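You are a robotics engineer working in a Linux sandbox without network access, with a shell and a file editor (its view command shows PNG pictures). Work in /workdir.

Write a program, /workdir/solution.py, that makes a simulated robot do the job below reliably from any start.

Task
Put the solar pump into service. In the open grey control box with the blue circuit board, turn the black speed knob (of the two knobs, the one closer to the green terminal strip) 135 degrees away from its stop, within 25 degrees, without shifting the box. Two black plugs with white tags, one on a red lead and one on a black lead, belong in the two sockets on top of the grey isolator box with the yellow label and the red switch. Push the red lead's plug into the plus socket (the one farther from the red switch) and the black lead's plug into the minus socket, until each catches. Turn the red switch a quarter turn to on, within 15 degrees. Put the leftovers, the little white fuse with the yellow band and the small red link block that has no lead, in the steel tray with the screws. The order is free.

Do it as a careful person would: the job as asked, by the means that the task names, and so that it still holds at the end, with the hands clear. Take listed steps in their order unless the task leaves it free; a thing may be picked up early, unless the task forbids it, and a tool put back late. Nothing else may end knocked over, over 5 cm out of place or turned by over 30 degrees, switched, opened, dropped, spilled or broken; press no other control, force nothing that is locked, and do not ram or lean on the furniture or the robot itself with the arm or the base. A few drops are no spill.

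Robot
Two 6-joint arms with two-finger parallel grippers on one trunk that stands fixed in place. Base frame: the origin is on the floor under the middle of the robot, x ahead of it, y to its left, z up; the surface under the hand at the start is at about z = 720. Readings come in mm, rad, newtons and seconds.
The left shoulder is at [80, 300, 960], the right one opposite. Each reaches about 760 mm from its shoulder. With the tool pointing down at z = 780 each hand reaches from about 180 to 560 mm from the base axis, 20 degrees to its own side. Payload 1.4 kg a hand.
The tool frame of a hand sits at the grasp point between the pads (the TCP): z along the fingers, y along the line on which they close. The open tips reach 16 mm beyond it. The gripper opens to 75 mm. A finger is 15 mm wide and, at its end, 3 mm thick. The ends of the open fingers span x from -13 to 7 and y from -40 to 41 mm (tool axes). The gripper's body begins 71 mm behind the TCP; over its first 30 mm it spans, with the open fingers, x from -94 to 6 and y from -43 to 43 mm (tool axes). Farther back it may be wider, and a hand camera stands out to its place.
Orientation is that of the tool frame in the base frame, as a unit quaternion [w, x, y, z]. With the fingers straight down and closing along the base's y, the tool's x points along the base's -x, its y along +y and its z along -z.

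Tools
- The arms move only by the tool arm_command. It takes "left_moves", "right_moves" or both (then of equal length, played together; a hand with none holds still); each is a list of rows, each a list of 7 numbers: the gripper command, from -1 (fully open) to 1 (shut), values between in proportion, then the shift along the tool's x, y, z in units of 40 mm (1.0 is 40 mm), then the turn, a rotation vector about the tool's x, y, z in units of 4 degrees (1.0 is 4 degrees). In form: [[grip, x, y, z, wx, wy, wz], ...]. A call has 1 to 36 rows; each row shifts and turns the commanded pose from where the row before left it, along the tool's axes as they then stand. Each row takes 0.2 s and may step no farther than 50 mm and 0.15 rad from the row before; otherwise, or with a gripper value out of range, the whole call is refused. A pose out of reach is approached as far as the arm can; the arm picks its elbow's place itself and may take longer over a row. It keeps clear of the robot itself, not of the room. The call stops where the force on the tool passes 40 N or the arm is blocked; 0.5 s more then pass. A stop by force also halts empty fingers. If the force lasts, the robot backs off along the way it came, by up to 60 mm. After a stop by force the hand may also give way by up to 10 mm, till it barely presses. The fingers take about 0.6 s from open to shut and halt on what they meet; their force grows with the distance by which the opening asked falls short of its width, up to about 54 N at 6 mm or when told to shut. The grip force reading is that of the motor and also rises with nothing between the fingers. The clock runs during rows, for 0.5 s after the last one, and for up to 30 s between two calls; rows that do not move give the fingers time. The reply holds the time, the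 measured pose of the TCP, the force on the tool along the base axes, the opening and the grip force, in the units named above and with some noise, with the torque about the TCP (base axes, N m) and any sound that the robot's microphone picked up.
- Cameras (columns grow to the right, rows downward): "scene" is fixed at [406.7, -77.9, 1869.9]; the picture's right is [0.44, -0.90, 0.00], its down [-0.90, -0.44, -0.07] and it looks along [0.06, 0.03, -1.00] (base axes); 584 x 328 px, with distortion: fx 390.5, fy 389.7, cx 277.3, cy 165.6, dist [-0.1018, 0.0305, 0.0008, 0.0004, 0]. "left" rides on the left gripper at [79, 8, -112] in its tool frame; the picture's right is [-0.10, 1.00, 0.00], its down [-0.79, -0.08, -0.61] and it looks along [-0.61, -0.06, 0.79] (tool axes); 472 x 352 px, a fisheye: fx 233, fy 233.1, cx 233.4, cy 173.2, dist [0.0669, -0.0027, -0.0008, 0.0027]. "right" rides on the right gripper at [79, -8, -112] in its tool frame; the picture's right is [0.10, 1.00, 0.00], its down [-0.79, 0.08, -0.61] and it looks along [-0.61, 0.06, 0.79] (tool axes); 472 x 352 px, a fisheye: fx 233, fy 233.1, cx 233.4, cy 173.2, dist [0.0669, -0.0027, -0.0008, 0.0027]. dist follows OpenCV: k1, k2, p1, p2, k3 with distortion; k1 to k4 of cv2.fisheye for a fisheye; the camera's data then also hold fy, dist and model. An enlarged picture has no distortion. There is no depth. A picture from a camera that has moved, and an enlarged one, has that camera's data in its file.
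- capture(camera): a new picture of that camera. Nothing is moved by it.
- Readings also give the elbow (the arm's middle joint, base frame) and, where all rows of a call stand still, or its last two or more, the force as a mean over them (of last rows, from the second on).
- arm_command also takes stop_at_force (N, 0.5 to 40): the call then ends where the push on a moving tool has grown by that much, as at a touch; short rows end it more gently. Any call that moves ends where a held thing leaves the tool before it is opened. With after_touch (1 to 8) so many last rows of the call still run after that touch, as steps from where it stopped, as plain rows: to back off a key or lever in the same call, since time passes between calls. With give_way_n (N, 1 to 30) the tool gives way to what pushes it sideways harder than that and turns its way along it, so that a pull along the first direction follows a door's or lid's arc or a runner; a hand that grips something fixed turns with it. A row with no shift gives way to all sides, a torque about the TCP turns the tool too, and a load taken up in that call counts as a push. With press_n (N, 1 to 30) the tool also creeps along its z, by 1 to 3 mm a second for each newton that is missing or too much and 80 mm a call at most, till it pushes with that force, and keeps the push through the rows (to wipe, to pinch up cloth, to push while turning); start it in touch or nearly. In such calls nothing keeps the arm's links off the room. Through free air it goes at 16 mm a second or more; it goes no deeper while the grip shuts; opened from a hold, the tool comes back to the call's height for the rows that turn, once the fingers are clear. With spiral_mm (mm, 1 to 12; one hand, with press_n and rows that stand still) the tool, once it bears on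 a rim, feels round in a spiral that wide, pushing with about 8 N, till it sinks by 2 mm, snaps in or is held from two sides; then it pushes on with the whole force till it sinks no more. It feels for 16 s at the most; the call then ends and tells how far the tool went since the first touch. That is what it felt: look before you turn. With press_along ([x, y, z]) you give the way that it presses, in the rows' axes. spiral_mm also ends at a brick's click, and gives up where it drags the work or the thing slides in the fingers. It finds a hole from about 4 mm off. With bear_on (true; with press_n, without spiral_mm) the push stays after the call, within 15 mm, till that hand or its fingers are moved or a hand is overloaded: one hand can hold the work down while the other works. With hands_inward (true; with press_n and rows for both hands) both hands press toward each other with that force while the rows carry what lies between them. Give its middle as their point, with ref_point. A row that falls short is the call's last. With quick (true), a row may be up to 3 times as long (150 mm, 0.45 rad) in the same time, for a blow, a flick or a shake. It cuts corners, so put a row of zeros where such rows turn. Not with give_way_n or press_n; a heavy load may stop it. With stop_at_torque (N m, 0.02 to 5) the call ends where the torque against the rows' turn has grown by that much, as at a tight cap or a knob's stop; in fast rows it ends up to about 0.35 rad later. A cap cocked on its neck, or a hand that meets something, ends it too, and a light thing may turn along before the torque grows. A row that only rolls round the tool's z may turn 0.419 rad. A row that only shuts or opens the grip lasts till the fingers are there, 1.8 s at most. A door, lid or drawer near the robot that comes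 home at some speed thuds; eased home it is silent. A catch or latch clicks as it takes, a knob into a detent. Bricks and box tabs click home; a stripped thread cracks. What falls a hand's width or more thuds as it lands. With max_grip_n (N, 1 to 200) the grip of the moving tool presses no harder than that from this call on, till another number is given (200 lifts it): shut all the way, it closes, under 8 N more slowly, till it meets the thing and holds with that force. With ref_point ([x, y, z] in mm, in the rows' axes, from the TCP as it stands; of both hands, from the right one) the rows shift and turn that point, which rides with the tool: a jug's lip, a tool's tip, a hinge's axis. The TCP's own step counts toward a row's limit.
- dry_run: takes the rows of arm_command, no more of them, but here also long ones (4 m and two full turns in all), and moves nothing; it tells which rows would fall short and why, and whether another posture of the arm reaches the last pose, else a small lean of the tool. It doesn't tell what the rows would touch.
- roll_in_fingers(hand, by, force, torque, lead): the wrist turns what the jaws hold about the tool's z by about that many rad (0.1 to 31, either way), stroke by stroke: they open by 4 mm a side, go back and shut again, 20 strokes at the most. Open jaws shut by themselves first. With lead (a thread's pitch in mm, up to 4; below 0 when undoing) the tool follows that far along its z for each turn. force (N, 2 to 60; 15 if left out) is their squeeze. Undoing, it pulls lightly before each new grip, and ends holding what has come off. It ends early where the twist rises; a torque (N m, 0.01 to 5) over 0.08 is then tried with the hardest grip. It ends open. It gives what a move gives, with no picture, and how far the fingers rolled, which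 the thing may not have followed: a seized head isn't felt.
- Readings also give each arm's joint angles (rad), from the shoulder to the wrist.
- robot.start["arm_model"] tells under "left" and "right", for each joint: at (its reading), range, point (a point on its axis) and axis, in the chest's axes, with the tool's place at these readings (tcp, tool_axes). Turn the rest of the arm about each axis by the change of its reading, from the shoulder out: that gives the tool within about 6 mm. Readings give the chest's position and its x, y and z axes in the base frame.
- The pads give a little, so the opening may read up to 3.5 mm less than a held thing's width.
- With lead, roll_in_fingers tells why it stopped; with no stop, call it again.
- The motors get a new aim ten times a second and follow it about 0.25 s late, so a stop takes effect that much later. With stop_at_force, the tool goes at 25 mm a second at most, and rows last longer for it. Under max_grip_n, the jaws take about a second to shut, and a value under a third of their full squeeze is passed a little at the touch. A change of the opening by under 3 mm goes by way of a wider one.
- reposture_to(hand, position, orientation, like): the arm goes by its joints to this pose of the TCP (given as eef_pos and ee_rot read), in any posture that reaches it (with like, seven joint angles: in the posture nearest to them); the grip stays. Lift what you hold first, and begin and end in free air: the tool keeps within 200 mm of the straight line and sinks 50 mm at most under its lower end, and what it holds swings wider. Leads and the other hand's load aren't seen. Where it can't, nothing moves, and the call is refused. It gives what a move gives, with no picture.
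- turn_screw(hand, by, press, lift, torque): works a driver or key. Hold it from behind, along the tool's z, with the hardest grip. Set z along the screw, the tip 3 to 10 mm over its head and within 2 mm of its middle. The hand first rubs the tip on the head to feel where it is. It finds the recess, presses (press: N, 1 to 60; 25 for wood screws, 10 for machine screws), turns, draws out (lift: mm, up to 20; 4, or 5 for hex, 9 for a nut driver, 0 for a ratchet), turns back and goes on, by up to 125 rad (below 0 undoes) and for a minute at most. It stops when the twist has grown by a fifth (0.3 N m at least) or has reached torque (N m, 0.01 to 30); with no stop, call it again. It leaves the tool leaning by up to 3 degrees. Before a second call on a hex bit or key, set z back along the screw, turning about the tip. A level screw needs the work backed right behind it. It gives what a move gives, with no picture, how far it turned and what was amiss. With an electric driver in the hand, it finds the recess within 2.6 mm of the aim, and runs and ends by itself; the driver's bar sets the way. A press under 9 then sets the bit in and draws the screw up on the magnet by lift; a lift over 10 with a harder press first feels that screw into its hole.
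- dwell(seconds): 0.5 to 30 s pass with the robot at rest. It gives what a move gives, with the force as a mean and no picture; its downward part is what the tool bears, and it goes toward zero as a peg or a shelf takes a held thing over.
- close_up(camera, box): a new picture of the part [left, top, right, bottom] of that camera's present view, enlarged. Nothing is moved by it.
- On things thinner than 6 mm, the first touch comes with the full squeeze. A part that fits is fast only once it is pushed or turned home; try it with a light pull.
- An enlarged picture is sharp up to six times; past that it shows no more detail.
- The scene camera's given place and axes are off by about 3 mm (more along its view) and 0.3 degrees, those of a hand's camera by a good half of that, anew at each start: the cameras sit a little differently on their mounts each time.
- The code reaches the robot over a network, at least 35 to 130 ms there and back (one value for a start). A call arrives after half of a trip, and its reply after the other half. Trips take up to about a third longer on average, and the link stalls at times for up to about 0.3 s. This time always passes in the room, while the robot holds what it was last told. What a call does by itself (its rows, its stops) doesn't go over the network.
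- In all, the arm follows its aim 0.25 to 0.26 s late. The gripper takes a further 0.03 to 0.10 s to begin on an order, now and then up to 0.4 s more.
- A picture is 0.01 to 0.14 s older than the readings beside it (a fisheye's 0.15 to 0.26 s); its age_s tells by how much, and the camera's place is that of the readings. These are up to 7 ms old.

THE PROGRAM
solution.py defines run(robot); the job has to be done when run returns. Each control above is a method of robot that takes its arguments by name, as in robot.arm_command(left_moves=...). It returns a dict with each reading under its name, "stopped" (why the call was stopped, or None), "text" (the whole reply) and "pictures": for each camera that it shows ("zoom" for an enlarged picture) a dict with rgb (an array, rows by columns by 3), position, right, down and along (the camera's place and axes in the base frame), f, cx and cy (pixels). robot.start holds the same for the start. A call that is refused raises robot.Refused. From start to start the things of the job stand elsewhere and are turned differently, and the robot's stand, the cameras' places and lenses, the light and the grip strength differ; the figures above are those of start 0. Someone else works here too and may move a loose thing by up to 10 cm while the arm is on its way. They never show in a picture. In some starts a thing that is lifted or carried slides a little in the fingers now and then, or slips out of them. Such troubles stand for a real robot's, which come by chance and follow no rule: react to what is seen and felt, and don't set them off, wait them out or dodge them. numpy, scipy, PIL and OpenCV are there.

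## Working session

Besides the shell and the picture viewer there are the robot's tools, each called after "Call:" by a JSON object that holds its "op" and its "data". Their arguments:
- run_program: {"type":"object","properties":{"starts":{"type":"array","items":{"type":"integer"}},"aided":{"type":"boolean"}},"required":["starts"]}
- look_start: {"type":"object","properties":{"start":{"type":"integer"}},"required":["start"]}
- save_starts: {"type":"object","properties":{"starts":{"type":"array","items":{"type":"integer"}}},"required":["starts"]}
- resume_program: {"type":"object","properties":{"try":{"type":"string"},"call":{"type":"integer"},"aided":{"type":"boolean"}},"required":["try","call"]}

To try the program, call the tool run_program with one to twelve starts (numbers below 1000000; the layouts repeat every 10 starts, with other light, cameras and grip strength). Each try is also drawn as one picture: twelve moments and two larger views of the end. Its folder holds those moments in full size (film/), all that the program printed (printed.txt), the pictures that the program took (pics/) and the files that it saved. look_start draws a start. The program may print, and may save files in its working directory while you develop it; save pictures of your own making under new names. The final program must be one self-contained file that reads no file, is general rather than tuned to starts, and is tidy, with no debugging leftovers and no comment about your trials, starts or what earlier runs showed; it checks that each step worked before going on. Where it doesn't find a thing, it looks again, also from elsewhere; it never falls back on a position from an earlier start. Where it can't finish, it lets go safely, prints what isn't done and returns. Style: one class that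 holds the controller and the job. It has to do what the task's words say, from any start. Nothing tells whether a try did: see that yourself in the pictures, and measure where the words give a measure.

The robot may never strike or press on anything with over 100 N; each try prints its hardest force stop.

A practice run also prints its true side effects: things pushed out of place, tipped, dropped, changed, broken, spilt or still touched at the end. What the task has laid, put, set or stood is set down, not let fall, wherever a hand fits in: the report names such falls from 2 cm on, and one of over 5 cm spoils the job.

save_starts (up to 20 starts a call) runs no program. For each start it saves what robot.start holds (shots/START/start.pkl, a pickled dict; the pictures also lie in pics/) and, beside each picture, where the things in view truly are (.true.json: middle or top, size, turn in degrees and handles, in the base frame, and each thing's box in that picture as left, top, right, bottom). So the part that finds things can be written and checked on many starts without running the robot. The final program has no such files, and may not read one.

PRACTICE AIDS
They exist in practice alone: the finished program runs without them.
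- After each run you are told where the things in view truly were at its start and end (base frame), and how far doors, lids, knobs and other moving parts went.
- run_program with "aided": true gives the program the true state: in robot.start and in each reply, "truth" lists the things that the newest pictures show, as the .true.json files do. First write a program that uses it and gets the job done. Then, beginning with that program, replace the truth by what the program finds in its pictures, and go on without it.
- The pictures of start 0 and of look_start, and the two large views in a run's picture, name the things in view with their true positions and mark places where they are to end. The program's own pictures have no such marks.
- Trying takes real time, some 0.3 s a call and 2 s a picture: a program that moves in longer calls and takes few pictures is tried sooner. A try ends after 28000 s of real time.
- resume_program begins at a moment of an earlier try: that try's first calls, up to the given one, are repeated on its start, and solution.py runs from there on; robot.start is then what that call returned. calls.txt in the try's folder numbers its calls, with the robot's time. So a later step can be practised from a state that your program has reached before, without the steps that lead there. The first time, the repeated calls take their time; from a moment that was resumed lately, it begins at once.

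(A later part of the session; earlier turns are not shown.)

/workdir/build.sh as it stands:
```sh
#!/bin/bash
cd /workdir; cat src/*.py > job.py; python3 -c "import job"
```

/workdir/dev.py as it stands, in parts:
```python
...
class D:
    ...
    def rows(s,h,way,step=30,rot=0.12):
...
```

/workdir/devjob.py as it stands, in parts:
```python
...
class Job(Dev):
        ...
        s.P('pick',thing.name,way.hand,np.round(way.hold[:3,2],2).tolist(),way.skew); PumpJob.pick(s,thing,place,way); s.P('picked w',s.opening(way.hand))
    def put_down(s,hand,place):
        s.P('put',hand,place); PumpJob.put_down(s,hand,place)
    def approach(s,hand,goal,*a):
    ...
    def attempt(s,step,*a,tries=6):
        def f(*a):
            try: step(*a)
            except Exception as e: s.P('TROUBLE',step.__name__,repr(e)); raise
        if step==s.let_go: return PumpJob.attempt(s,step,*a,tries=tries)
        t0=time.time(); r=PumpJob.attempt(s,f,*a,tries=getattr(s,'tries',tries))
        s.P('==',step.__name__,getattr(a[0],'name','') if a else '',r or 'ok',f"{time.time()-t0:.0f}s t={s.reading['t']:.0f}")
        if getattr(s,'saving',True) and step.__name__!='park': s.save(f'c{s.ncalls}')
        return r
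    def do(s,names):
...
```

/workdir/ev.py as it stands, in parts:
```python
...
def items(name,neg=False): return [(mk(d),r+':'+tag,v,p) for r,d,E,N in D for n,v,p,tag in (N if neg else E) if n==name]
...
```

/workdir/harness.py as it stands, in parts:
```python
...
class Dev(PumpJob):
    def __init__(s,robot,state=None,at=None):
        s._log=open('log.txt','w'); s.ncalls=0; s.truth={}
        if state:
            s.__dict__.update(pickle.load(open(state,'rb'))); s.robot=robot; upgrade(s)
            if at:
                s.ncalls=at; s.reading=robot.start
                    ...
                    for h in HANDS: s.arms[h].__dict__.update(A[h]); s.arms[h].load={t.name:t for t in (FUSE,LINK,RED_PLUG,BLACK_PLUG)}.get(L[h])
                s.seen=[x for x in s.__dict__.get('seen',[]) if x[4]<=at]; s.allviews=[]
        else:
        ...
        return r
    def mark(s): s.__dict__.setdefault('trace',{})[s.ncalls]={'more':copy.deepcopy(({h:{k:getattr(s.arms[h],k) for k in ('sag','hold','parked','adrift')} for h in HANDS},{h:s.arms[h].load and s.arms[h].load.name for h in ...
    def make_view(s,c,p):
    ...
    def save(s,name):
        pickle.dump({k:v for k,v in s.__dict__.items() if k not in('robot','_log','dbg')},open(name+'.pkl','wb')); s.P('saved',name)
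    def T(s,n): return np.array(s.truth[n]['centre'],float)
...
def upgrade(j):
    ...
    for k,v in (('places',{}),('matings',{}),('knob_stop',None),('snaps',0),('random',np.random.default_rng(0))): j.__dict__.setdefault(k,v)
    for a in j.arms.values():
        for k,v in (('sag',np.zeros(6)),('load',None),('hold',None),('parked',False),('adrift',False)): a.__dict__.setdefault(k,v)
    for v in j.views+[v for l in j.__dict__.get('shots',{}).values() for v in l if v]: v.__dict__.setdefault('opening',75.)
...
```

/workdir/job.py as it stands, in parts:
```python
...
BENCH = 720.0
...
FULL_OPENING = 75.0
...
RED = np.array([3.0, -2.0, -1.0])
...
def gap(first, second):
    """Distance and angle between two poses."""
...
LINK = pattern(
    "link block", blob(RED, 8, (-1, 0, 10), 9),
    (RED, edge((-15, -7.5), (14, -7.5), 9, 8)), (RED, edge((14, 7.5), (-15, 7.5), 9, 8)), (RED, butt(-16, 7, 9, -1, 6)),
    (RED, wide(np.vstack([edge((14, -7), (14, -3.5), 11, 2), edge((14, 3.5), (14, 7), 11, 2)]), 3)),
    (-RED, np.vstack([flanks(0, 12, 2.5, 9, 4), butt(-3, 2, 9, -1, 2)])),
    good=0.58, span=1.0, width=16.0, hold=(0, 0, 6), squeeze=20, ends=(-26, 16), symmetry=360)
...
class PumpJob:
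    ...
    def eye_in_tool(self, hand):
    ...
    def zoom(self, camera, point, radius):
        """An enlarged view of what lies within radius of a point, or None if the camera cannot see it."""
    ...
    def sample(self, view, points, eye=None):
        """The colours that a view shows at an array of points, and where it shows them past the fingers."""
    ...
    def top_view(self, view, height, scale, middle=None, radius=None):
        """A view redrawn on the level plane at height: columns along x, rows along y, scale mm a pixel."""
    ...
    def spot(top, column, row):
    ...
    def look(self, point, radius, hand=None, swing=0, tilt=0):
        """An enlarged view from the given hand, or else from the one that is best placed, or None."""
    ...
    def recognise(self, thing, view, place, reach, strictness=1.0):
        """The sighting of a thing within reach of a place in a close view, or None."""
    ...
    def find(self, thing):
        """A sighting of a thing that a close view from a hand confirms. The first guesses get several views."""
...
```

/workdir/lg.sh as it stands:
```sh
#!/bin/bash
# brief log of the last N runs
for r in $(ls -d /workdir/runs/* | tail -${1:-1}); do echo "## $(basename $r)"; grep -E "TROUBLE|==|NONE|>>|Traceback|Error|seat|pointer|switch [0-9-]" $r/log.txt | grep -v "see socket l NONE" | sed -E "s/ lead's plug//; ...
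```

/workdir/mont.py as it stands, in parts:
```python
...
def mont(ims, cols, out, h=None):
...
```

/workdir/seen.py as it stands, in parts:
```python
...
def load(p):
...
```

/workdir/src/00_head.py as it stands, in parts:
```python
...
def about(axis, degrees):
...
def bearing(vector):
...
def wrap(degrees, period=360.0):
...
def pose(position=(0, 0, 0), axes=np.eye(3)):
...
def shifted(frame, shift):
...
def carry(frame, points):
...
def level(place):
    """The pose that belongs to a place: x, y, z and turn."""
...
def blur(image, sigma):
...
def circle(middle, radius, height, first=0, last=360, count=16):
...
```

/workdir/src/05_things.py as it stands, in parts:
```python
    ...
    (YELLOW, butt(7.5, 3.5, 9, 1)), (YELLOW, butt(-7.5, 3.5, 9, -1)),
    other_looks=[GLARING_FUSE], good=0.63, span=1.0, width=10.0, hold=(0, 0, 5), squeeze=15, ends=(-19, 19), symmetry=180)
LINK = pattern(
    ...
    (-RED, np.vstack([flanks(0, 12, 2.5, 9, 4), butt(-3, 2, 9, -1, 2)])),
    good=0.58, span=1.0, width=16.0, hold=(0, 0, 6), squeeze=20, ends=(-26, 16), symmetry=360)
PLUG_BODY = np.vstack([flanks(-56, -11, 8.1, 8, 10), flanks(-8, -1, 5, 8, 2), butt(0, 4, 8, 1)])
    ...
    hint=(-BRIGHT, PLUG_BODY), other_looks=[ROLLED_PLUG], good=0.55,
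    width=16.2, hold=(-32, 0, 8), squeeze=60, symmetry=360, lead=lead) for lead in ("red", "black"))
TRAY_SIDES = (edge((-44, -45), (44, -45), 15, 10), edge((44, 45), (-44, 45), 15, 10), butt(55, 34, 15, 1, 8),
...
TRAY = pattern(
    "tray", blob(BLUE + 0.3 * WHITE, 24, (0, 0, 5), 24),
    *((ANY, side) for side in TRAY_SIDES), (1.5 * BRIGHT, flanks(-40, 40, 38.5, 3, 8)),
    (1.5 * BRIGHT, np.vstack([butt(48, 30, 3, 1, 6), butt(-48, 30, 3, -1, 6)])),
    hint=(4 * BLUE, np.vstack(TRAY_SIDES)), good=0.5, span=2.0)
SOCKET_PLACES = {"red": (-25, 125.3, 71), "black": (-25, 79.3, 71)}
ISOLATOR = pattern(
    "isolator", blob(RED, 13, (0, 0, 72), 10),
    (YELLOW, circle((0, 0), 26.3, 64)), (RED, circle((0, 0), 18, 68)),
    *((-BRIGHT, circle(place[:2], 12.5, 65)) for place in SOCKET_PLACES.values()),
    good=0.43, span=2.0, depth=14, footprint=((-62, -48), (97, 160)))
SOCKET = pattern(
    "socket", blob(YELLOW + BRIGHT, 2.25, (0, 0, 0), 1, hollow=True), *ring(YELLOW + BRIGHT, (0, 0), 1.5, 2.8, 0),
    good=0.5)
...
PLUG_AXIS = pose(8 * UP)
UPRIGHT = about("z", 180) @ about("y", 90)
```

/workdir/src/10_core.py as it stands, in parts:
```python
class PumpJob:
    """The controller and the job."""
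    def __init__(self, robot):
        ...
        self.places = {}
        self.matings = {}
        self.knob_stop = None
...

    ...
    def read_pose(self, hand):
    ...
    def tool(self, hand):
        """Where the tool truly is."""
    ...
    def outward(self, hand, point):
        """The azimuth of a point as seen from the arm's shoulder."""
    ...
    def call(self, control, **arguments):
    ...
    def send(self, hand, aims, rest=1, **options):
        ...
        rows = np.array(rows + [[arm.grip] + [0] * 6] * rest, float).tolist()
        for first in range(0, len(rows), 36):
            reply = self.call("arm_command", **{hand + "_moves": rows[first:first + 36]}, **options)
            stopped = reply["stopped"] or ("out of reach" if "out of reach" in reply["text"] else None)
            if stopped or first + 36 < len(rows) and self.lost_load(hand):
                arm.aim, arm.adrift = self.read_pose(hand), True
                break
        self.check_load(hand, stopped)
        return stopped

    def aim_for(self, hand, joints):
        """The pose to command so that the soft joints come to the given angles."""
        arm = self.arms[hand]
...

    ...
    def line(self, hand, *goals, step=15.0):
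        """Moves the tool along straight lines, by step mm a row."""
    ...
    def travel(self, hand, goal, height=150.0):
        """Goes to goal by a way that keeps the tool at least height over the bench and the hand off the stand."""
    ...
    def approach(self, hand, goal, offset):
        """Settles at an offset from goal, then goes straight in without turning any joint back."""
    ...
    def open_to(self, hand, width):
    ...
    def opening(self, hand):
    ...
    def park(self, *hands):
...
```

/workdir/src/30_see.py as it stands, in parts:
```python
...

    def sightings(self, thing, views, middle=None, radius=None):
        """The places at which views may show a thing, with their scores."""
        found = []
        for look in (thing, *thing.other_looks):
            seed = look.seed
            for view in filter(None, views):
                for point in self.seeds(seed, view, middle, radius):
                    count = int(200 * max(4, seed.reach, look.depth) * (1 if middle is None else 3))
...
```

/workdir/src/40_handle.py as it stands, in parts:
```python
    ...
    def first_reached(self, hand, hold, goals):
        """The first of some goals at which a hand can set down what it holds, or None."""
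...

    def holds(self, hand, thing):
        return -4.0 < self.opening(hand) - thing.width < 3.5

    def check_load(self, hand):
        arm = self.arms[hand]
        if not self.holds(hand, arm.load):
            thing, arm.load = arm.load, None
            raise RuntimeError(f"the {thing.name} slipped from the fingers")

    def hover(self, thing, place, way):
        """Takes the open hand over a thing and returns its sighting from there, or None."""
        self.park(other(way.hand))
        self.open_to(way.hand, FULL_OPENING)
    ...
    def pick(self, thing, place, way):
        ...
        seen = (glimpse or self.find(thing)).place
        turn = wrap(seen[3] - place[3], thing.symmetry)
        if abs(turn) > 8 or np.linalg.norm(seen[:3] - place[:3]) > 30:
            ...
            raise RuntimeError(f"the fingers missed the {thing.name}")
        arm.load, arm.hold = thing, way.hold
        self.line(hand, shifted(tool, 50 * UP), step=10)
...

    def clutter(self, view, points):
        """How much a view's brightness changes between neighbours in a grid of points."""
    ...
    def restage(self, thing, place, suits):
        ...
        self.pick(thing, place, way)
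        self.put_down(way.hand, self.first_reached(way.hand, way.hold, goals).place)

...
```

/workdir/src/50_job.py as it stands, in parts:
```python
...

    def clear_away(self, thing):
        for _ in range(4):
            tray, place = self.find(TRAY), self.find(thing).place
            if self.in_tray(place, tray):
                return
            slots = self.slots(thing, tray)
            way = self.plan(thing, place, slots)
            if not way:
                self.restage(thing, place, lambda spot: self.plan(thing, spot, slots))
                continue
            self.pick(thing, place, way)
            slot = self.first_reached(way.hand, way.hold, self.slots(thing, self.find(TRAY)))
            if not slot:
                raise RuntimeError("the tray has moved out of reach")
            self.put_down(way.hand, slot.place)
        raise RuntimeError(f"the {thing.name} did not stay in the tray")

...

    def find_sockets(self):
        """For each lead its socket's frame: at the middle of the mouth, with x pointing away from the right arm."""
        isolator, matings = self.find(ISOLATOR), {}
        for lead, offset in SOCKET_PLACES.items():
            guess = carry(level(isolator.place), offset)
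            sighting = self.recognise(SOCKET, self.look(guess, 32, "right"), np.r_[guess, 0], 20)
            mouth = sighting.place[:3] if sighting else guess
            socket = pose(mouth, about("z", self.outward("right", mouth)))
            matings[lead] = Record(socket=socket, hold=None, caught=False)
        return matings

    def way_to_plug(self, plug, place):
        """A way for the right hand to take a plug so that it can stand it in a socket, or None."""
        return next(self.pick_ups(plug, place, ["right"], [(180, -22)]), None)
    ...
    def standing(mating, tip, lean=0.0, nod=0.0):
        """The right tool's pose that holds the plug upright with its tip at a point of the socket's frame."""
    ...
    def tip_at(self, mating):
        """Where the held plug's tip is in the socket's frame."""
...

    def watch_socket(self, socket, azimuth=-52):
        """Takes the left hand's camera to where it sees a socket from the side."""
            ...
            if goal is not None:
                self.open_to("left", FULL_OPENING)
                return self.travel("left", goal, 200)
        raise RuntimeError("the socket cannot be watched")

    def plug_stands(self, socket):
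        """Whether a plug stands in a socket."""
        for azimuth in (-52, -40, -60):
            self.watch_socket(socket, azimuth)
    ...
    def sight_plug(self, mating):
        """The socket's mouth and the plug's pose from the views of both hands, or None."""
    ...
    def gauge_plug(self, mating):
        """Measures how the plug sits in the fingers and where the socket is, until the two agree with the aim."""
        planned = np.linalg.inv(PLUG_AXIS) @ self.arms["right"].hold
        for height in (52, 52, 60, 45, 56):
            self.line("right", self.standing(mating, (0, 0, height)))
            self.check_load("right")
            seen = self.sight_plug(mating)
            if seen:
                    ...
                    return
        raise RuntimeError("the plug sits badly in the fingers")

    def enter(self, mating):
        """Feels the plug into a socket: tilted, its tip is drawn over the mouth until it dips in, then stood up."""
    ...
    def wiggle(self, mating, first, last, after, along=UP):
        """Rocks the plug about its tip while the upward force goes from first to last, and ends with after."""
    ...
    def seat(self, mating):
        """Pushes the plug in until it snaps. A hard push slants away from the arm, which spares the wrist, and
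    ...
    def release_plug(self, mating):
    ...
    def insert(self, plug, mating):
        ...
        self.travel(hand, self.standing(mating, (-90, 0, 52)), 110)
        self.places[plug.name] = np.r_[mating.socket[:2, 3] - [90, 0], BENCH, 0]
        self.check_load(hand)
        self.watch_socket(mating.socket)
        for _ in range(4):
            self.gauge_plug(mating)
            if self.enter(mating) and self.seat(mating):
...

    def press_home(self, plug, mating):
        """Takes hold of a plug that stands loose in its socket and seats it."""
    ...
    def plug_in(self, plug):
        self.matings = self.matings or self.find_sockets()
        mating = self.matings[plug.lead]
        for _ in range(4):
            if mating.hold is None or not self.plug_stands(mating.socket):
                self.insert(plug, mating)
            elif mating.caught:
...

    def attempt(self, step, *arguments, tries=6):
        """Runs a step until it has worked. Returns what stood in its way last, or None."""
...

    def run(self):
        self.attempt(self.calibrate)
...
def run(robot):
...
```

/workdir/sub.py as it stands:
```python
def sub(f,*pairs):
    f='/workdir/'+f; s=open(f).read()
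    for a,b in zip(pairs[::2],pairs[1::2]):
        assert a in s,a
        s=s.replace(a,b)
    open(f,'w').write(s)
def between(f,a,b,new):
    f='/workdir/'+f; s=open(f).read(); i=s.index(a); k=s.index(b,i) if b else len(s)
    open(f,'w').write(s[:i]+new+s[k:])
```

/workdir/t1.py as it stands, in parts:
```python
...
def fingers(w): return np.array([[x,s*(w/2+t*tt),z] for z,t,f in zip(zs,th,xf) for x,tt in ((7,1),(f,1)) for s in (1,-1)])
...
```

```bash
cd /workdir; python3 - <<'E'
from sub import *
between('src/10_core.py','        for first in range(0, len(rows), 36):','    def aim_for','''        for first in range(0, len(rows), 36):
            reply = self.call("arm_command", **{hand + "_moves": rows[first:first + 36]}, **options)
            stopped = reply["stopped"] or ("out of reach" if "out of reach" in reply["text"] else None)
            if stopped:
                self.call("dwell", seconds=1.0)
                arm.aim, arm.adrift = self.read_pose(hand), True
                break
        self.check_load(hand)
        return stopped

''')
between('src/40_handle.py','    def holds(','    def hover','''    def holds(self, hand, thing):
        return thing.thinnest < self.opening(hand) < thing.width + 3.5

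    def check_load(self, hand):
        """Notes where a thing was lost if it is no longer in the fingers."""
        arm = self.arms[hand]
        if arm.load and not self.holds(hand, arm.load):
            thing, arm.load = arm.load, None
            self.places[thing.name] = np.r_[self.tool(hand)[:2, 3] - thing.middle[:2], BENCH, 0]
            raise RuntimeError(f"the {thing.name} slipped from the fingers")

''')
between('src/40_handle.py','        arm.load, arm.hold = thing, way.hold','    def clutter','''        arm.load, arm.hold, arm.origin = thing, way.hold, tool
        self.line(hand, shifted(tool, 50 * UP), step=10)

    def put_down(self, hand, tool):
        """Sets down what a hand holds, with the tool at the given pose."""
        arm = self.arms[hand]
        thing, frame = arm.load, tool @ np.linalg.inv(arm.hold)
        self.travel(hand, shifted(tool, 45 * UP), 55)
        self.approach(hand, tool, 28 * UP)
        self.places[thing.name] = np.r_[frame[:2, 3], BENCH, bearing(frame[:3, 0])]
        self.open_to(hand, self.opening(hand) + 7.5)
        self.line(hand, shifted(tool, 50 * UP), step=8)

''')
between('src/40_handle.py','        self.put_down(way.hand, self.first_reached',None,'''        self.put_down(way.hand, level(self.first_reached(way.hand, way.hold, goals).place) @ way.hold)

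    def let_go(self, hand):
        """Puts back whatever a hand still holds and takes the hand out of the way."""
        arm = self.arms[hand]
        if arm.load:
            self.travel(hand, shifted(arm.origin, 45 * UP), min(self.tool(hand)[2, 3] - BENCH + 30, 150))
            self.put_down(hand, arm.origin)
        elif not arm.parked and self.tool(hand)[2, 3] < BENCH + 130:
            self.open_to(hand, max(self.opening(hand), 26.0))
            self.line(hand, shifted(self.tool(hand), 30 * UP - 30 * self.tool(hand)[:3, 2]))
        self.park(hand)

''')
sub('src/40_handle.py','wrap(seen[3] - place[3], thing.symmetry)','wrap(seen[3] - place[3], 180)')
sub('src/05_things.py','width=10.0, hold=(0, 0, 5), squeeze=15, ends=(-19, 19), symmetry=180','width=10.0, thinnest=6.0, hold=(0, 0, 5), squeeze=15,\n    ends=(-19, 19)',
'width=16.0, hold=(0, 0, 6), squeeze=20, ends=(-26, 16), symmetry=360','width=16.0, thinnest=3.0, hold=(0, 0, 6), squeeze=20, ends=(-26, 16)',
'width=16.2, hold=(-32, 0, 8), squeeze=60, symmetry=360,','width=16.2, thinnest=12.0, hold=(-32, 0, 8), squeeze=60,')
between('src/50_job.py','            self.pick(thing, place, way)\n            slot =','        raise RuntimeError(f"the {thing.name} did not stay in the tray")','''            slot = self.first_reached(way.hand, way.hold, slots)
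            self.pick(thing, place, way)
            self.lay_in_tray(way.hand, level(slot.place) @ way.hold, tray.place)
''')
sub('src/50_job.py','    def clear_away(self, thing):','''    def lay_in_tray(self, hand, tool, place):
        """Carries a thing low to the tray and sets it down, once the tray is seen to be still in its place."""
        self.travel(hand, shifted(tool, 45 * UP), 55)
        seen = self.recognise(TRAY, self.zoom(hand, place[:3], TRAY.radius + 15), place, 5, 0.9) or self.find(TRAY)
        shift = seen.place - place
        if np.linalg.norm(shift[:3]) > 12 or abs(wrap(shift[3], 180)) > 6:
            raise RuntimeError("the tray has moved")
        self.put_down(hand, shifted(tool, shift[:3]))

    def clear_away(self, thing):''',
'''        self.places[plug.name] = np.r_[mating.socket[:2, 3] - [90, 0], BENCH, 0]
        self.check_load(hand)
''','',
'''            self.check_load("right")
''','')
between('src/50_job.py','    def attempt(','    def run(self)','''    def recover(self):
        """Frees both hands, the empty one first; twice over, since either arm may be in the other's way."""
        for hand in 2 * sorted(HANDS, key=lambda hand: self.arms[hand].load is not None):
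            with suppress(*self.troubles):
                self.let_go(hand)

    def attempt(self, step, *arguments, tries=6):
        """Runs a step until it has worked. Returns what stood in its way last, or None."""
        while tries > 0:
            try:
                step(*arguments)
                return None
            except self.troubles as error:
                trouble, tries = str(error), tries - (3 if isinstance(error, LookupError) else 1)
                self.recover()
        return trouble

''')
E
grep -n "check_load\|symmetry" src/*.py
```

```text
src/10_core.py:148:        self.check_load(hand)
src/40_handle.py:54:    def check_load(self, hand):
```

```bash
cd /workdir; python3 - <<'E'
from sub import *
sub('src/30_see.py','''    def sightings(self, thing, views, middle=None, radius=None):
        """The places at which views may show a thing, with their scores."""
        found = []
''','''    def red_patches(self, view, middle):
        """Sightings of a link block that has tumbled near a point and lies any way up: red patches of its size."""
        top, found = self.top_view(view, BENCH + 8, 0.5, middle, 190), []
        if top.valid.any():
            redness = blur(top.log @ np.float32(RED), 1)
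            red = np.uint8((redness > np.median(redness[top.valid]) + 1.0) & top.valid)
            red = cv2.morphologyEx(red, cv2.MORPH_CLOSE, cv2.getStructuringElement(cv2.MORPH_ELLIPSE, (17, 17)))
            inside = cv2.erode(np.uint8(top.valid), np.ones((5, 5)))
            for outline in cv2.findContours(red, cv2.RETR_EXTERNAL, cv2.CHAIN_APPROX_NONE)[0]:
                centre, sides, turn = cv2.minAreaRect(outline)
                width, length = top.scale * np.sort(sides)
                if 5.5 < width < 22 and 25 < length < 38 and inside[outline[:, 0, 1], outline[:, 0, 0]].all():
                    place = np.r_[self.spot(top, *centre)[:2], BENCH, turn + 90 * (sides[1] > sides[0])]
                    found.append(Record(seeming=place, place=place, score=LINK.good, view=view, look=LINK))
        return found

    def sightings(self, thing, views, middle=None, radius=None):
        """The places at which views may show a thing, with their scores."""
        views, found = list(filter(None, views)), []
        if thing is LINK and thing.name in self.places:
            found = [patch for view in views for patch in self.red_patches(view, self.places[thing.name])]
''','for view in filter(None, views):\n                for point','for view in views:\n                for point')
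between('src/50_job.py','        self.watch_socket(mating.socket)\n        for _ in range(4):\n            self.gauge_plug','    def press_home','''        try:
            for _ in range(4):
                self.gauge_plug(mating)
                if self.enter(mating) and self.seat(mating):
                    del self.places[plug.name]
                    return self.release_plug(mating)
                self.wiggle(mating, 0, 3, 0)
                self.line(hand, self.standing(mating, np.r_[self.tip_at(mating)[:2], 25]), step=8)
            raise RuntimeError(f"the {plug.name} did not catch")
        finally:
            if self.arms[hand].load:
                self.line(hand, self.standing(mating, (0, 0, 52)), self.standing(mating, (-90, 0, 52)))

''')
E
sed -n '/def find_sockets/,/def way_to_plug/p;/def watch_socket/,/def plug_stands/p;/def gauge_plug/,/def enter/p' src/50_job.py >/dev/null
./build.sh; cat > an32.py <<'E'
from seen import *
for run in sorted(glob.glob('runs/035_*')):
  j=load(run); o=[]
  for n,v,pl,r,c in j.seen:
    if v and n=='link block':
        P=j.red_patches(v,pl)
        o.append(f"{c}:"+(f"{r.score:.2f}" if r else 'NONE')+''.join(f" {(p.place-(r.place if r else 0))[[0,1]].round()}{wrap(p.place[3]-(r.place[3] if r else 0),180):.0f}" for p in P))
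  print(run[-2:],' | '.join(o[:9]))
  print('   survey',[(v.camera[0],p.place[:2].round().astype(int).tolist()) for v in j.views for p in j.red_patches(v,np.array([330,-50,720.]))])
E
python3 an32.py | cut -c1-330
```

```text
40 181:0.88 [-1.  0.]1 | 186:0.88 [-1.  0.]1 | 212:0.87 [ 0. -0.]2
   survey [('s', [210, -32]), ('s', [209, -32]), ('l', [210, -25]), ('l', [210, -29]), ('r', [209, -36]), ('r', [210, -32])]
41 327:0.90 [-1.  0.]0 | 332:0.90 [-1.  0.]0 | 360:0.89 [-2.  1.]-0
   survey [('s', [259, -29]), ('s', [259, -29]), ('l', [256, -23]), ('l', [258, -28]), ('l', [258, -28]), ('r', [258, -31]), ('r', [259, -30]), ('r', [258, -29])]
42 164:0.82 [-1.  1.]0 | 171:NONE [202.  26.]0 | 177:0.82 [-1.  1.]-1 | 183:NONE [202.  26.]-1 | 212:0.93 [ 0. -0.]1
   survey [('s', [202, 25]), ('l', [202, 31]), ('l', [204, 26]), ('l', [200, 23]), ('l', [202, 27])]
43 167:0.86 [-1.  1.]0 | 172:0.89 [-1.  0.]-1 | 197:NONE | 202:NONE | 207:NONE | 296:NONE | 302:NONE | 307:NONE
   survey [('s', [212, 19]), ('s', [212, 19]), ('l', [211, 24]), ('l', [212, 20]), ('r', [212, 18]), ('r', [412, -51]), ('r', [475, -111])]
44 163:0.90 [-1.  0.]1 | 170:0.90 [-0.  0.]-0 | 199:0.89 [-0.  0.]-2
   survey [('s', [258, -28]), ('l', [257, -28]), ('l', [259, -28]), ('r', [258, -34]), ('r', [258, -31]), ('r', [258, -30]), ('r', [258, -30])]
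45 234:0.91 [-1.  0.]0 | 239:0.92 [1. 0.]-0 | 277:0.91 [0. 0.]-0 | 282:0.82 [1. 0.]5 | 313:0.86 [-0.  0.]2
   survey [('s', [261, -29]), ('s', [261, -29]), ('l', [260, -28]), ('l', [260, -30]), ('l', [261, -30]), ('r', [260, -34]), ('r', [260, -29]), ('r', [261, -29])]
46 182:0.88 [-2.  0.]0 | 187:0.88 [-1.  0.]1 | 215:NONE [ 292. -209.]-46 | 220:NONE [ 295. -210.]-45 | 225:NONE [ 293. -207.]-45 | 246:NONE | 251:NONE | 256:NONE
   survey [('l', [202, -29]), ('l', [202, -28]), ('r', [202, -34]), ('r', [202, -30])]
47 222:0.89 [-2.  1.]0 | 227:0.90 [-1. -0.]1 | 256:0.72 [-2.  1.]-1
   survey [('s', [211, 22]), ('s', [211, 22]), ('l', [212, 29]), ('l', [212, 26]), ('l', [211, 23]), ('l', [212, 24]), ('r', [212, 19]), ('r', [212, 22]), ('r', [212, 20])]
```

```bash
cd /workdir; python3 - <<'E'
from sub import *
between('src/50_job.py','    def find_sockets(self):','    def way_to_plug','''    def find_sockets(self):
        """Finds the frames of the free sockets: at the middle of the mouth, x pointing away from the right arm."""
        isolator = self.find(ISOLATOR)
        for lead, mating in self.matings.items():
            if mating.caught:
                continue
            guess = carry(level(isolator.place), SOCKET_PLACES[lead])
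            sighting = self.recognise(SOCKET, self.look(guess, 32, "right"), np.r_[guess, 0], 20)
            if sighting or mating.socket is None:
                mouth = sighting.place[:3] if sighting else guess
                mating.socket = pose(mouth, about("z", self.outward("right", mouth)))

''')
between('src/50_job.py','        for height in (52, 52, 60, 45, 56):','        raise RuntimeError("the plug sits badly','''        for azimuth, height in zip(WATCH_AZIMUTHS, (52, 60, 45)):
            self.watch_socket(mating.socket, azimuth)
            for _ in range(3):
                self.line("right", self.standing(mating, (0, 0, height)))
                seen = self.sight_plug(mating)
                if not seen:
                    break
                before, mating.socket = mating.hold, pose(seen[0], mating.socket[:3, :3])
                mating.hold = np.linalg.inv(seen[1]) @ self.tool("right")
                shift, turn = gap(np.linalg.inv(mating.hold), np.linalg.inv(planned))
                if shift > 25 or turn > 22:
                    raise RuntimeError("the plug sits badly in the fingers")
                if gap(np.linalg.inv(mating.hold), np.linalg.inv(before))[0] < 3:
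                    return
''')
sub('src/50_job.py','''                    return
        raise RuntimeError("the plug sits badly in the fingers")''','''                    return
        raise RuntimeError("the plug was not seen over its socket")''',
'def watch_socket(self, socket, azimuth=-52):','def watch_socket(self, socket, azimuth):',
'for azimuth in (-52, -40, -60):','for azimuth in WATCH_AZIMUTHS:',
'''        self.matings = self.matings or self.find_sockets()
        mating = self.matings[plug.lead]
''','''        mating = self.matings[plug.lead]
        if mating.socket is None or mating.hold is not None and not mating.caught:
            self.find_sockets()
''',
'''                self.open_to("left", FULL_OPENING)
                return self.travel("left", goal, 200)
''','''                self.open_to("left", FULL_OPENING)
                if gap(self.tool("left"), goal)[0] > 25:
                    self.travel("left", goal, 200)
                return
''')
sub('src/10_core.py','self.matings = {}','self.matings = {lead: Record(socket=None, hold=None, caught=False) for lead in SOCKET_PLACES}')
sub('src/05_things.py','UPRIGHT = about("z", 180) @ about("y", 90)\n','UPRIGHT = about("z", 180) @ about("y", 90)\nWATCH_AZIMUTHS = (-52, -40, -60)\n')
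sub('devjob.py','''    def put_down(s,hand,place):
        s.P('put',hand,place); PumpJob.put_down(s,hand,place)''','''    def put_down(s,hand,tool):
        s.P('put',hand,tool[:3,3]); PumpJob.put_down(s,hand,tool)
    def let_go(s,hand):
        try: PumpJob.let_go(s,hand)
        except Exception as e: s.P('TROUBLE let_go',hand,repr(e)); raise
    def follow(s,hand,path):
        a=s.arms[hand]; D=s.__dict__.get('drops',{}).get(a.load and a.load.name)
        if D and len(path)>2:
            d=D[0]; d['n']-=1
            if d['n']<=0:
                D.pop(0); k=max(1,int(len(path)*d['at'])); PumpJob.follow(s,hand,path[:k]); g=a.grip; l=a.load
                s.P('DROP',l.name,s.tool(hand)[:3,3]); s.open_to(hand,l.width+8); a.grip=g; a.load=l; path=path[k:] or path[-1:]
        return PumpJob.follow(s,hand,path)''',
'''        if step==s.let_go: return PumpJob.attempt(s,step,*a,tries=tries)
''','')
sub('harness.py',"if k not in('robot','_log','dbg')","if k not in('robot','_log','dbg','troubles')",
"s.robot=robot; upgrade(s)","s.robot=robot; upgrade(s); s.troubles=(RuntimeError,LookupError,robot.Refused)",
"('sag','hold','parked','adrift')} for h","('sag','hold','origin','parked','adrift')} for h",
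"('hold',None),('parked'","('hold',None),('origin',None),('parked'",
"    for a in j.arms.values():\n","    j.matings=j.matings or {l:Record(socket=None,hold=None,caught=False) for l in SOCKET_PLACES}\n    for a in j.arms.values():\n",
"s.seen=[x for","s.matings=s.matings or {l:Record(socket=None,hold=None,caught=False) for l in SOCKET_PLACES}; s.seen=[x for")
E
./build.sh; cat > solution.py <<'E'
import sys; sys.path.insert(0,'/workdir')
from devjob import *
def run(robot):
    j=Job(robot); j.do('cal knob fuse link red black switch red black park')
E
sed -i 's/TROUBLE|==|NONE/TROUBLE|DROP|==|NONE/' lg.sh
```

```text
(no output)
```

Call:
{"op": "run_program", "data": {"starts": [41,43,46,48]}}

```text
start 41: the program ran to its end; ended at 1188 s after 520 calls; force stops 0; side effects: none; picture: runs/037_start41/film.png
truly, at the start (base frame, mm): speed knob middle [642.0, 239.0, 773.0], turned to 0.0 degrees (shut 0.0, open 270.0); plus array plug middle [469.0, -21.0, 729.0], turned 0.0 degrees; array isolator box middle [730.0, -230.0, 780.0], turned -90.0 degrees; minus array plug middle [501.0, 220.0, 729.0], turned 171.0 degrees; isolator switch middle [715.0, -278.0, 794.0], turned to 0.0 degrees (shut 0.0, open 90.0); yellow-banded suspect fuse middle [410.0, -25.0, 725.0], turned -167.0 degrees; screw tray middle [222.0, -135.0, 728.0], turned -124.0 degrees; tank sensor link middle [264.0, -30.0, 727.0], turned -90.0 degrees; knurled cover screw middle [248.0, -157.0, 728.0], turned -76.0 degrees; knurled cover screw middle [229.0, -144.0, 728.0], turned -76.0 degrees; knurled cover screw middle [209.0, -131.0, 728.0], turned -76.0 degrees; knurled cover screw middle [190.0, -118.0, 728.0], turned -76.0 degrees; sensor gland nut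 middle [539.0, 276.0, 767.0], turned to 0.0 degrees (shut 0.0, open 180.0); pump gland nut middle [542.0, 307.0, 767.0], turned to 0.0 degrees (shut 0.0, open 180.0); solar gland nut middle [552.0, 342.0, 767.0], turned to 0.0 degrees (shut 0.0, open 180.0); battery gland nut middle [559.0, 366.0, 767.0], turned to 0.0 degrees (shut 0.0, open 180.0)
truly, at the end (base frame, mm): plus array plug middle [691.0, -147.0, 830.0], turned 108.0 degrees; array isolator box middle [730.0, -230.0, 780.0], turned -90.0 degrees; minus array plug middle [689.0, -194.0, 830.0], turned 105.0 degrees; isolator switch middle [716.0, -279.0, 794.0], turned to 90.0 degrees (shut 0.0, open 90.0); yellow-banded suspect fuse middle [255.0, -125.0, 729.0], turned -34.0 degrees; screw tray middle [222.0, -135.0, 728.0], turned -124.0 degrees; tank sensor link middle [219.0, -102.0, 731.0], turned -124.0 degrees; knurled cover screw middle [248.0, -157.0, 728.0], turned -76.0 degrees; knurled cover screw middle [229.0, -144.0, 728.0], turned -76.0 degrees
truly, parts that move: speed knob turns from 0 (shut) to 270 (open) degrees: 0 at the start, 0 to 79.9 on the way, 0 at the end; isolator switch turns from 0 (shut) to 90 (open) degrees: 0 at the start, 0 to 90 on the way, 90 at the end; sensor gland nut turns from 0 (shut) to 180 (open) degrees: 0 at the start, 0 to 0 on the way, 0 at the end; pump gland nut turns from 0 (shut) to 180 (open) degrees: 0 at the start, 0 to 0 on the way, 0 at the end; solar gland nut turns from 0 (shut) to 180 (open) degrees: 0 at the start, 0 to 0 on the way, 0 at the end; battery gland nut turns from 0 (shut) to 180 (open) degrees: 0 at the start, 0 to 0 on the way, 0 at the end; mode switch turns from -25 (shut) to 25 (open) degrees: 0 at the start, 0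 to 0 on the way, 0 at the end; TANK terminal screw turns from 0 (shut) to 360 (open) degrees: 0 at the start, 0 to 0 on the way, 0 at the end

start 43: the program ran to its end; ended at 887 s after 384 calls; force stops 0; side effects: none; picture: runs/037_start43/film.png
truly, at the start (base frame, mm): speed knob middle [592.0, 289.0, 773.0], turned to 0.0 degrees (shut 0.0, open 270.0); plus array plug middle [419.0, 29.0, 729.0], turned 0.0 degrees; array isolator box middle [680.0, -180.0, 780.0], turned -90.0 degrees; minus array plug middle [451.0, 270.0, 729.0], turned 171.0 degrees; isolator switch middle [665.0, -228.0, 794.0], turned to 0.0 degrees (shut 0.0, open 90.0); yellow-banded suspect fuse middle [270.0, 142.0, 725.0], turned -86.0 degrees; screw tray middle [306.0, -44.0, 728.0], turned -173.0 degrees; tank sensor link middle [214.0, 20.0, 727.0], turned -90.0 degrees; red array lead middle [440.0, -243.0, 723.0]; terminal screwdriver middle [547.0, -137.0, 732.0], turned 2.0 degrees; P+ fork lug middle [475.0, -105.0, 724.0], turned 114.0 degrees; knurled cover screw middle [307.0, -78.0, 728.0], turned -124.0 degrees; black test probe middle [642.0, -399.0, 726.0], turned -90.0 degrees; black test lead middle [655.0, -346.0, 727.0]; knurled cover screw middle [304.0, -55.0, 728.0], turned -124.0 degrees; red test probe middle [642.0, -442.0, 726.0], turned -90.0 degrees
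truly, at the end (base frame, mm): plus array plug middle [638.0, -98.0, 829.0], turned 115.0 degrees; array isolator box middle [680.0, -180.0, 780.0], turned -90.0 degrees; minus array plug middle [451.0, 270.0, 729.0], turned 171.0 degrees; isolator switch middle [666.0, -229.0, 794.0], turned to 89.0 degrees (shut 0.0, open 90.0); yellow-banded suspect fuse middle [336.0, -62.0, 729.0], turned -84.0 degrees; screw tray middle [308.0, -42.0, 728.0], turned -174.0 degrees; tank sensor link middle [331.0, -19.0, 731.0], turned -177.0 degrees; black array lead middle [417.0, 632.0, 723.0]; mode switch middle [504.0, 437.0, 778.0], turned to 0.0 degrees (shut -25.0, open 25.0); solar gland nut middle [501.0, 393.0, 767.0], turned to 0.0 degrees (shut 0.0, open 180.0); sealed battery No. 1 middle [480.0, -650.0, 770.0], turned -86.0 degrees; battery gland nut middle [508.0, 417.0, 767.0], turned to 0.0 degrees (shut 0.0, open 180.0); pump gland nut middle [491.0, 359.0, 767.0], turned to 0.0 degrees (shut 0.0, open 180.0); sensor gland nut middle [487.0, 328.0, 767.0], turned to 0.0 degrees (shut 0.0, open 180.0); W fork lug middle [448.0, 705.0, 724.0], turned -33.0 degrees
truly, parts that move: speed knob turns from 0 (shut) to 270 (open) degrees: 0 at the start, 0 to 138.2 on the way, 137.4 at the end; isolator switch turns from 0 (shut) to 90 (open) degrees: 0 at the start, 0 to 89 on the way, 89 at the end; mode switch turns from -25 (shut) to 25 (open) degrees: 0 at the start, 0 to 0 on the way, 0 at the end; solar gland nut turns from 0 (shut) to 180 (open) degrees: 0 at the start, 0 to 0 on the way, 0 at the end; battery gland nut turns from 0 (shut) to 180 (open) degrees: 0 at the start, 0 to 0 on the way, 0 at the end; pump gland nut turns from 0 (shut) to 180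 (open) degrees: 0 at the start, 0 to 0 on the way, 0 at the end; sensor gland nut turns from 0 (shut) to 180 (open) degrees: 0 at the start, 0 to 0 on the way, 0 at the end; TANK terminal screw turns from 0 (shut) to 360 (open) degrees: 0 at the start, 0 to 0 on the way, 0 at the end

start 46: the program ran to its end; ended at 846 s after 358 calls; force stops 0; side effects: none; picture: runs/037_start46/film.png
truly, at the start (base frame, mm): speed knob middle [592.0, 239.0, 773.0], turned to 0.0 degrees (shut 0.0, open 270.0); plus array plug middle [419.0, -21.0, 729.0], turned 0.0 degrees; array isolator box middle [680.0, -230.0, 780.0], turned -90.0 degrees; minus array plug middle [451.0, 220.0, 729.0], turned 171.0 degrees; isolator switch middle [665.0, -278.0, 794.0], turned to 0.0 degrees (shut 0.0, open 90.0); yellow-banded suspect fuse middle [278.0, 64.0, 725.0], turned -113.0 degrees; screw tray middle [297.0, -244.0, 728.0], turned 53.0 degrees; tank sensor link middle [214.0, -30.0, 727.0], turned -90.0 degrees; knurled cover screw middle [272.0, -221.0, 728.0], turned 102.0 degrees; knurled cover screw middle [291.0, -235.0, 728.0], turned 102.0 degrees; knurled cover screw middle [309.0, -249.0, 728.0], turned 102.0 degrees; knurled cover screw middle [328.0, -262.0, 728.0], turned 102.0 degrees; sensor gland nut middle [489.0, 276.0, 767.0], turned to 0.0 degrees (shut 0.0, open 180.0); pump gland nut middle [492.0, 307.0, 767.0], turned to 0.0 degrees (shut 0.0, open 180.0); solar gland nut middle [502.0, 342.0, 767.0], turned to 0.0 degrees (shut 0.0, open 180.0); battery gland nut middle [509.0, 366.0, 767.0], turned to 0.0 degrees (shut 0.0, open 180.0)
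truly, at the end (base frame, mm): speed knob middle [591.0, 239.0, 773.0], turned to 122.9 degrees (shut 0.0, open 270.0); plus array plug middle [638.0, -149.0, 830.0], turned 110.0 degrees; array isolator box middle [680.0, -230.0, 780.0], turned -90.0 degrees; minus array plug middle [637.0, -194.0, 829.0], turned 106.0 degrees; isolator switch middle [666.0, -279.0, 794.0], turned to 89.5 degrees (shut 0.0, open 90.0); yellow-banded suspect fuse middle [302.0, -279.0, 729.0], turned 144.0 degrees; screw tray middle [297.0, -244.0, 728.0], turned 53.0 degrees; tank sensor link middle [270.0, -252.0, 731.0], turned -126.0 degrees; tank test switch middle [253.0, -237.0, 727.0], turned to -20.0 degrees (shut -20.0, open 20.0); knurled cover screw middle [328.0, -262.0, 728.0], turned 102.0 degrees; knurled cover screw middle [309.0, -249.0, 728.0], turned 102.0 degrees; knurled cover screw middle [292.0, -235.0, 728.0], turned 105.0 degrees; knurled cover screw middle [272.0, -221.0, 728.0], turned 102.0 degrees; mode switch middle [504.0, 386.0, 778.0], turned to 0.0 degrees (shut -25.0, open 25.0); battery gland nut middle [508.0, 367.0, 767.0], turned to 0.0 degrees (shut 0.0, open 180.0); sealed battery No. 1 middle [480.0, -700.0, 770.0], turned -86.0 degrees
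truly, parts that move: speed knob turns from 0 (shut) to 270 (open) degrees: 0 at the start, 0 to 123 on the way, 122.9 at the end; isolator switch turns from 0 (shut) to 90 (open) degrees: 0 at the start, 0 to 89.5 on the way, 89.5 at the end; sensor gland nut turns from 0 (shut) to 180 (open) degrees: 0 at the start, 0 to 0 on the way, 0 at the end; pump gland nut turns from 0 (shut) to 180 (open) degrees: 0 at the start, 0 to 0 on the way, 0 at the end; solar gland nut turns from 0 (shut) to 180 (open) degrees: 0 at the start, 0 to 0 on the way, 0 at the end; battery gland nut turns from 0 (shut) to 180 (open) degrees: 0 at the start, 0 to 0 on the way, 0 at the end; mode switch turns from -25 (shut) to 25 (open) degrees: 0 at the start, 0 to 0 on the way, 0 at the end; COM2 terminal screw turns from 0 (shut) to 360 (open) degrees: 0 at the start, 0 to 0 on the way, 0 at the end

start 48: the program ran to its end; ended at 911 s after 388 calls; force stops 0; side effects: none; picture: runs/037_start48/film.png
truly, at the start (base frame, mm): plus array plug middle [469.0, 29.0, 729.0], turned 0.0 degrees; array isolator box middle [730.0, -180.0, 780.0], turned -90.0 degrees; minus array plug middle [501.0, 270.0, 729.0], turned 171.0 degrees; isolator switch middle [715.0, -228.0, 794.0], turned to 0.0 degrees (shut 0.0, open 90.0); yellow-banded suspect fuse middle [359.0, 146.0, 725.0], turned -65.0 degrees; screw tray middle [243.0, -140.0, 728.0], turned -69.0 degrees; tank sensor link middle [264.0, 20.0, 727.0], turned -90.0 degrees; red array lead middle [490.0, -243.0, 723.0]; knurled cover screw middle [275.0, -131.0, 728.0], turned -21.0 degrees; knurled cover screw middle [254.0, -140.0, 728.0], turned -21.0 degrees; knurled cover screw middle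 [232.0, -148.0, 728.0], turned -21.0 degrees; knurled cover screw middle [211.0, -156.0, 728.0], turned -21.0 degrees; terminal screwdriver middle [597.0, -137.0, 732.0], turned 2.0 degrees; P+ fork lug middle [525.0, -105.0, 724.0], turned 114.0 degrees; black test probe middle [692.0, -399.0, 726.0], turned -90.0 degrees; black test lead middle [705.0, -346.0, 727.0]
truly, at the end (base frame, mm): plus array plug middle [690.0, -98.0, 829.0], turned 111.0 degrees; array isolator box middle [730.0, -180.0, 780.0], turned -90.0 degrees; minus array plug middle [688.0, -144.0, 829.0], turned 106.0 degrees; isolator switch middle [716.0, -229.0, 794.0], turned to 89.4 degrees (shut 0.0, open 90.0); yellow-banded suspect fuse middle [253.0, -106.0, 729.0], turned 21.0 degrees; screw tray middle [242.0, -138.0, 728.0], turned -69.0 degrees; tank sensor link middle [214.0, -124.0, 731.0], turned -68.0 degrees; knurled cover screw middle [210.0, -154.0, 728.0], turned -20.0 degrees; mode switch middle [554.0, 436.0, 778.0], turned to 0.0 degrees (shut -25.0, open 25.0); knurled cover screw middle [232.0, -147.0, 728.0], turned -2.0 degrees
truly, parts that move: isolator switch turns from 0 (shut) to 90 (open) degrees: 0 at the start, 0 to 89.4 on the way, 89.4 at the end; mode switch turns from -25 (shut) to 25 (open) degrees: 0 at the start, 0 to 0 on the way, 0 at the end; speed knob turns from 0 (shut) to 270 (open) degrees: 0 at the start, 0 to 135.3 on the way, 135 at the end; sensor gland nut turns from 0 (shut) to 180 (open) degrees: 0 at the start, 0 to 0 on the way, 0 at the end; pump gland nut turns from 0 (shut) to 180 (open) degrees: 0 at the start, 0 to 0 on the way, 0 at the end; solar gland nut turns from 0 (shut) to 180 (open) degrees: 0 at the start, 0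 to 0 on the way, 0 at the end; battery gland nut turns from 0 (shut) to 180 (open) degrees: 0 at the start, 0 to 0 on the way, 0 at the end; tank test switch turns from -20 (shut) to 20 (open) degrees: -20 at the start, -20 to -20 on the way, -20 at the end
```

```bash
cd /workdir; sed -n '1,/== set_knob/p' runs/037_start41/log.txt | cut -c1-100 | sed 's/arm_command stopped in//; s/| None//; s/; the comm.*//' | tr '\n' ';'; echo; ./lg.sh 3 100
```

```text
78 == calibrate  ok 201s t=109;78 saved c78;81 see knobs l 0.87 [640.8 240.5 -11.9] ;81 pointer 158 None;89 lowered 6 err [-1.3 -0.   0.5] 0.3;91 see knobs l 0.64 [636.3 241.4 -10.8] ;95 lowered 4 err [-1.8  1.  -2.1] 0.3;96 closed 15.8;100   >>  row 5 (left hand): the held thing left the tool;101 closed 0.0;101 TROUBLE set_knob RuntimeError('the fingers missed the knob');110 see knobs l 0.88 [641.8 239.4 -10.7] ;110 pointer 157 None;118 lowered 6 err [-0.2 -0.8 -0.2] 0.5;120 see knobs l 0.63 [636.7 240.6 -10.9] ;123 lowered 3 err [-1.7 -0.6 -0.1] 0.4;124 closed 15.4;128 closed 15.6;129   >>  row 7 (left hand): the held thing left the tool;134 closed 15.6;135   >>  row 7 (left hand): the held thing left the tool;140 closed 0.0;140 TROUBLE set_knob RuntimeError('the fingers missed the knob');149 see knobs l 0.88 [642.9 236.8 -10.3] ;149 pointer 156 None;157 lowered 6 err [ 0.3 -1.2  1.5] 0.2;159 see knobs l 0.63 [637.9 238.5 -10.5] ;163 lowered 4 err [ 0.5  1.4 -0.8] 0.2;164 closed 15.4;168 closed 0.7;168 TROUBLE set_knob RuntimeError('the fingers missed the knob');176 see knobs l 0.88 [643.9 235.4  -9.7] ;176 pointer 156 None;184 lowered 6 err [-1.   1.3  0.3] 0.2;186 see knobs l 0.63 [638.9 237.2  -9.6] ;192 lowered 6 err [-0.9  0.2 -1.9] 0.6;193 closed 16.3;197 closed 0.0;197 TROUBLE set_knob RuntimeError('the fingers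 missed the knob');205 see knobs l 0.87 [643.5 235.   -9.8] ;205 pointer 157 None;213 lowered 6 err [-2.1 -0.2 -0.4] 0.2;216 see knobs l 0.63 [639.6 236.   -8.8] ;221 lowered 5 err [-2.  -0.   1.3] 0.4;222 closed 15.4;226 closed 16.5;230 closed 17.6;231   >>  row 7 (left hand): the held thing left the tool;236   >>  row 5 (left hand): the held thing left the tool;237 closed 0.0;237 TROUBLE set_knob RuntimeError('the fingers missed the knob');246 see knobs l 0.89 [644.7 233.3  -9.5] ;246 pointer 156 None;253 lowered 5 err [0.3 0.6 1.5] 0.4;255 see knobs l 0.64 [639.6 234.7  -9. ] ;261 lowered 6 err [-0.6 -0.4 -1. ] 0.5;262 closed 15.8;266 closed 16.5;270   >>  row 6 (left hand): the held thing left the tool;271 closed 0.0;271 TROUBLE set_knob RuntimeError('the fingers missed the knob');276 == set_knob  the fingers missed the knob 668s t=552;
## 037_start43
79 == calibrate  ok 207s t=104;82 pointer 156 None;115 pointer 47 None;138 pointer 22 None;138 == set_knob  ok 221s t=247;180 == clear_away fuse ok 229s t=376;221 == clear_away link block ok 126s t=451;273   heard: snap;273 seat True [-0.3  1.6 -8.6];278 == plug_in red ok 341s t=612;284 TROUBLE plug_in ("the black is out of reach");290 TROUBLE plug_in ("the black is out of reach");296 TROUBLE plug_in ("the black is out of reach");302 TROUBLE plug_in ("the black is out of reach");308 TROUBLE plug_in ("the black is out of reach");314 TROUBLE plug_in ("the black is out of reach");316 == plug_in black the black lead's plug is out of reach 203s t=737;320 switch 1;338   heard: click;344 switch 90;344 == switch_on  ok 86s t=787;347 == plug_in red ok 10s t=794;352 TROUBLE plug_in ("the black is out of reach");358 TROUBLE plug_in ("the black is out of reach");364 TROUBLE plug_in ("the black is out of reach");370 TROUBLE plug_in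 ("the black is out of reach");376 TROUBLE plug_in ("the black is out of reach");382 TROUBLE plug_in ("the black is out of reach");384 == plug_in black the black lead's plug is out of reach 148s t=887;384 == park  ok 0s t=887;
## 037_start46
79 == calibrate  ok 211s t=106;82 pointer 160 None;115 pointer 34 None;115 == set_knob  ok 170s t=204;158 == clear_away fuse ok 224s t=330;196 == clear_away link block ok 112s t=396;243   heard: snap;243 seat True [-6.7 -3.  -7.1];248 == plug_in red ok 378s t=565;315   heard: snap;315 seat True [-1.8 -0.4 -6.9];320 == plug_in black ok 439s t=766;326 switch -1;344   heard: click;350 switch 90;350 == switch_on  ok 81s t=824;353 == plug_in red ok 10s t=832;356 == plug_in black ok 5s t=834;358 == park  ok 12s t=846;
## 037_start48
79 == calibrate  ok 206s t=108;82 pointer 160 None;115 pointer 44 None;139 pointer 24 None;139 == set_knob  ok 234s t=254;182 == clear_away fuse ok 238s t=386;225 == clear_away link block ok 142s t=474;270   heard: snap;270 seat True [ 2.6 -1.9 -8.8];275 == plug_in red ok 322s t=631;340   heard: snap;340 seat True [ 0.6 -0.7 -8.3];345 == plug_in black ok 428s t=829;351 switch 1;360   stopped in row 3 (right hand): the held thing left the tool; the commanded pose is now the mea;371   heard: click;377 switch 90;377 == switch_on  ok 82s t=886;384 == plug_in red ok 19s t=901;387 == plug_in black ok 6s t=905;388 == park  ok 8s t=911;
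```

```bash
cd /workdir; cat > an33.py <<'E'
from seen import *
ims=[]
for r in ('037_start46','037_start48','037_start41'):
    j=load('runs/'+r)
    L=[x for x in j.sides if x[0]=='held plug']
    for k in (1,):
        vl,vr=L[2*k][1],L[2*k+1][1]
        T=j.eye(vr)@np.linalg.inv(j.eye_in_tool('right'))
        e=carry(np.linalg.inv(T),j.eye(vl)[:3,3]); print(e,vr.opening)
        x,z=np.meshgrid(np.arange(-35,35,.14),np.arange(-45,25,.14))
        P=np.dstack([x,0*x+np.sign(e[1])*10,z])
        rgb,_=j.sample(vl,carry(T,P),j.eye(vl))
        im=np.clip(rgb[...,::-1]*2.2,0,255).astype(np.uint8).copy()
        for a in range(-30,31,10):
            for b in range(-40,21,10): cv2.circle(im,(int((a+35)/.14),int((b+45)/.14)),3 if (a,b)==(0,0) else 1,(0,255,255),-1)
        ims.append(im[:500,:500])
mont(ims,3,'v/a.png')
E
python3 an33.py
```

```text
[ -19.6  264.2 -138.7] 15.9
[ -26.7  274.  -123.1] 15.7
[ -11.2  266.5 -140.6] 15.6
```

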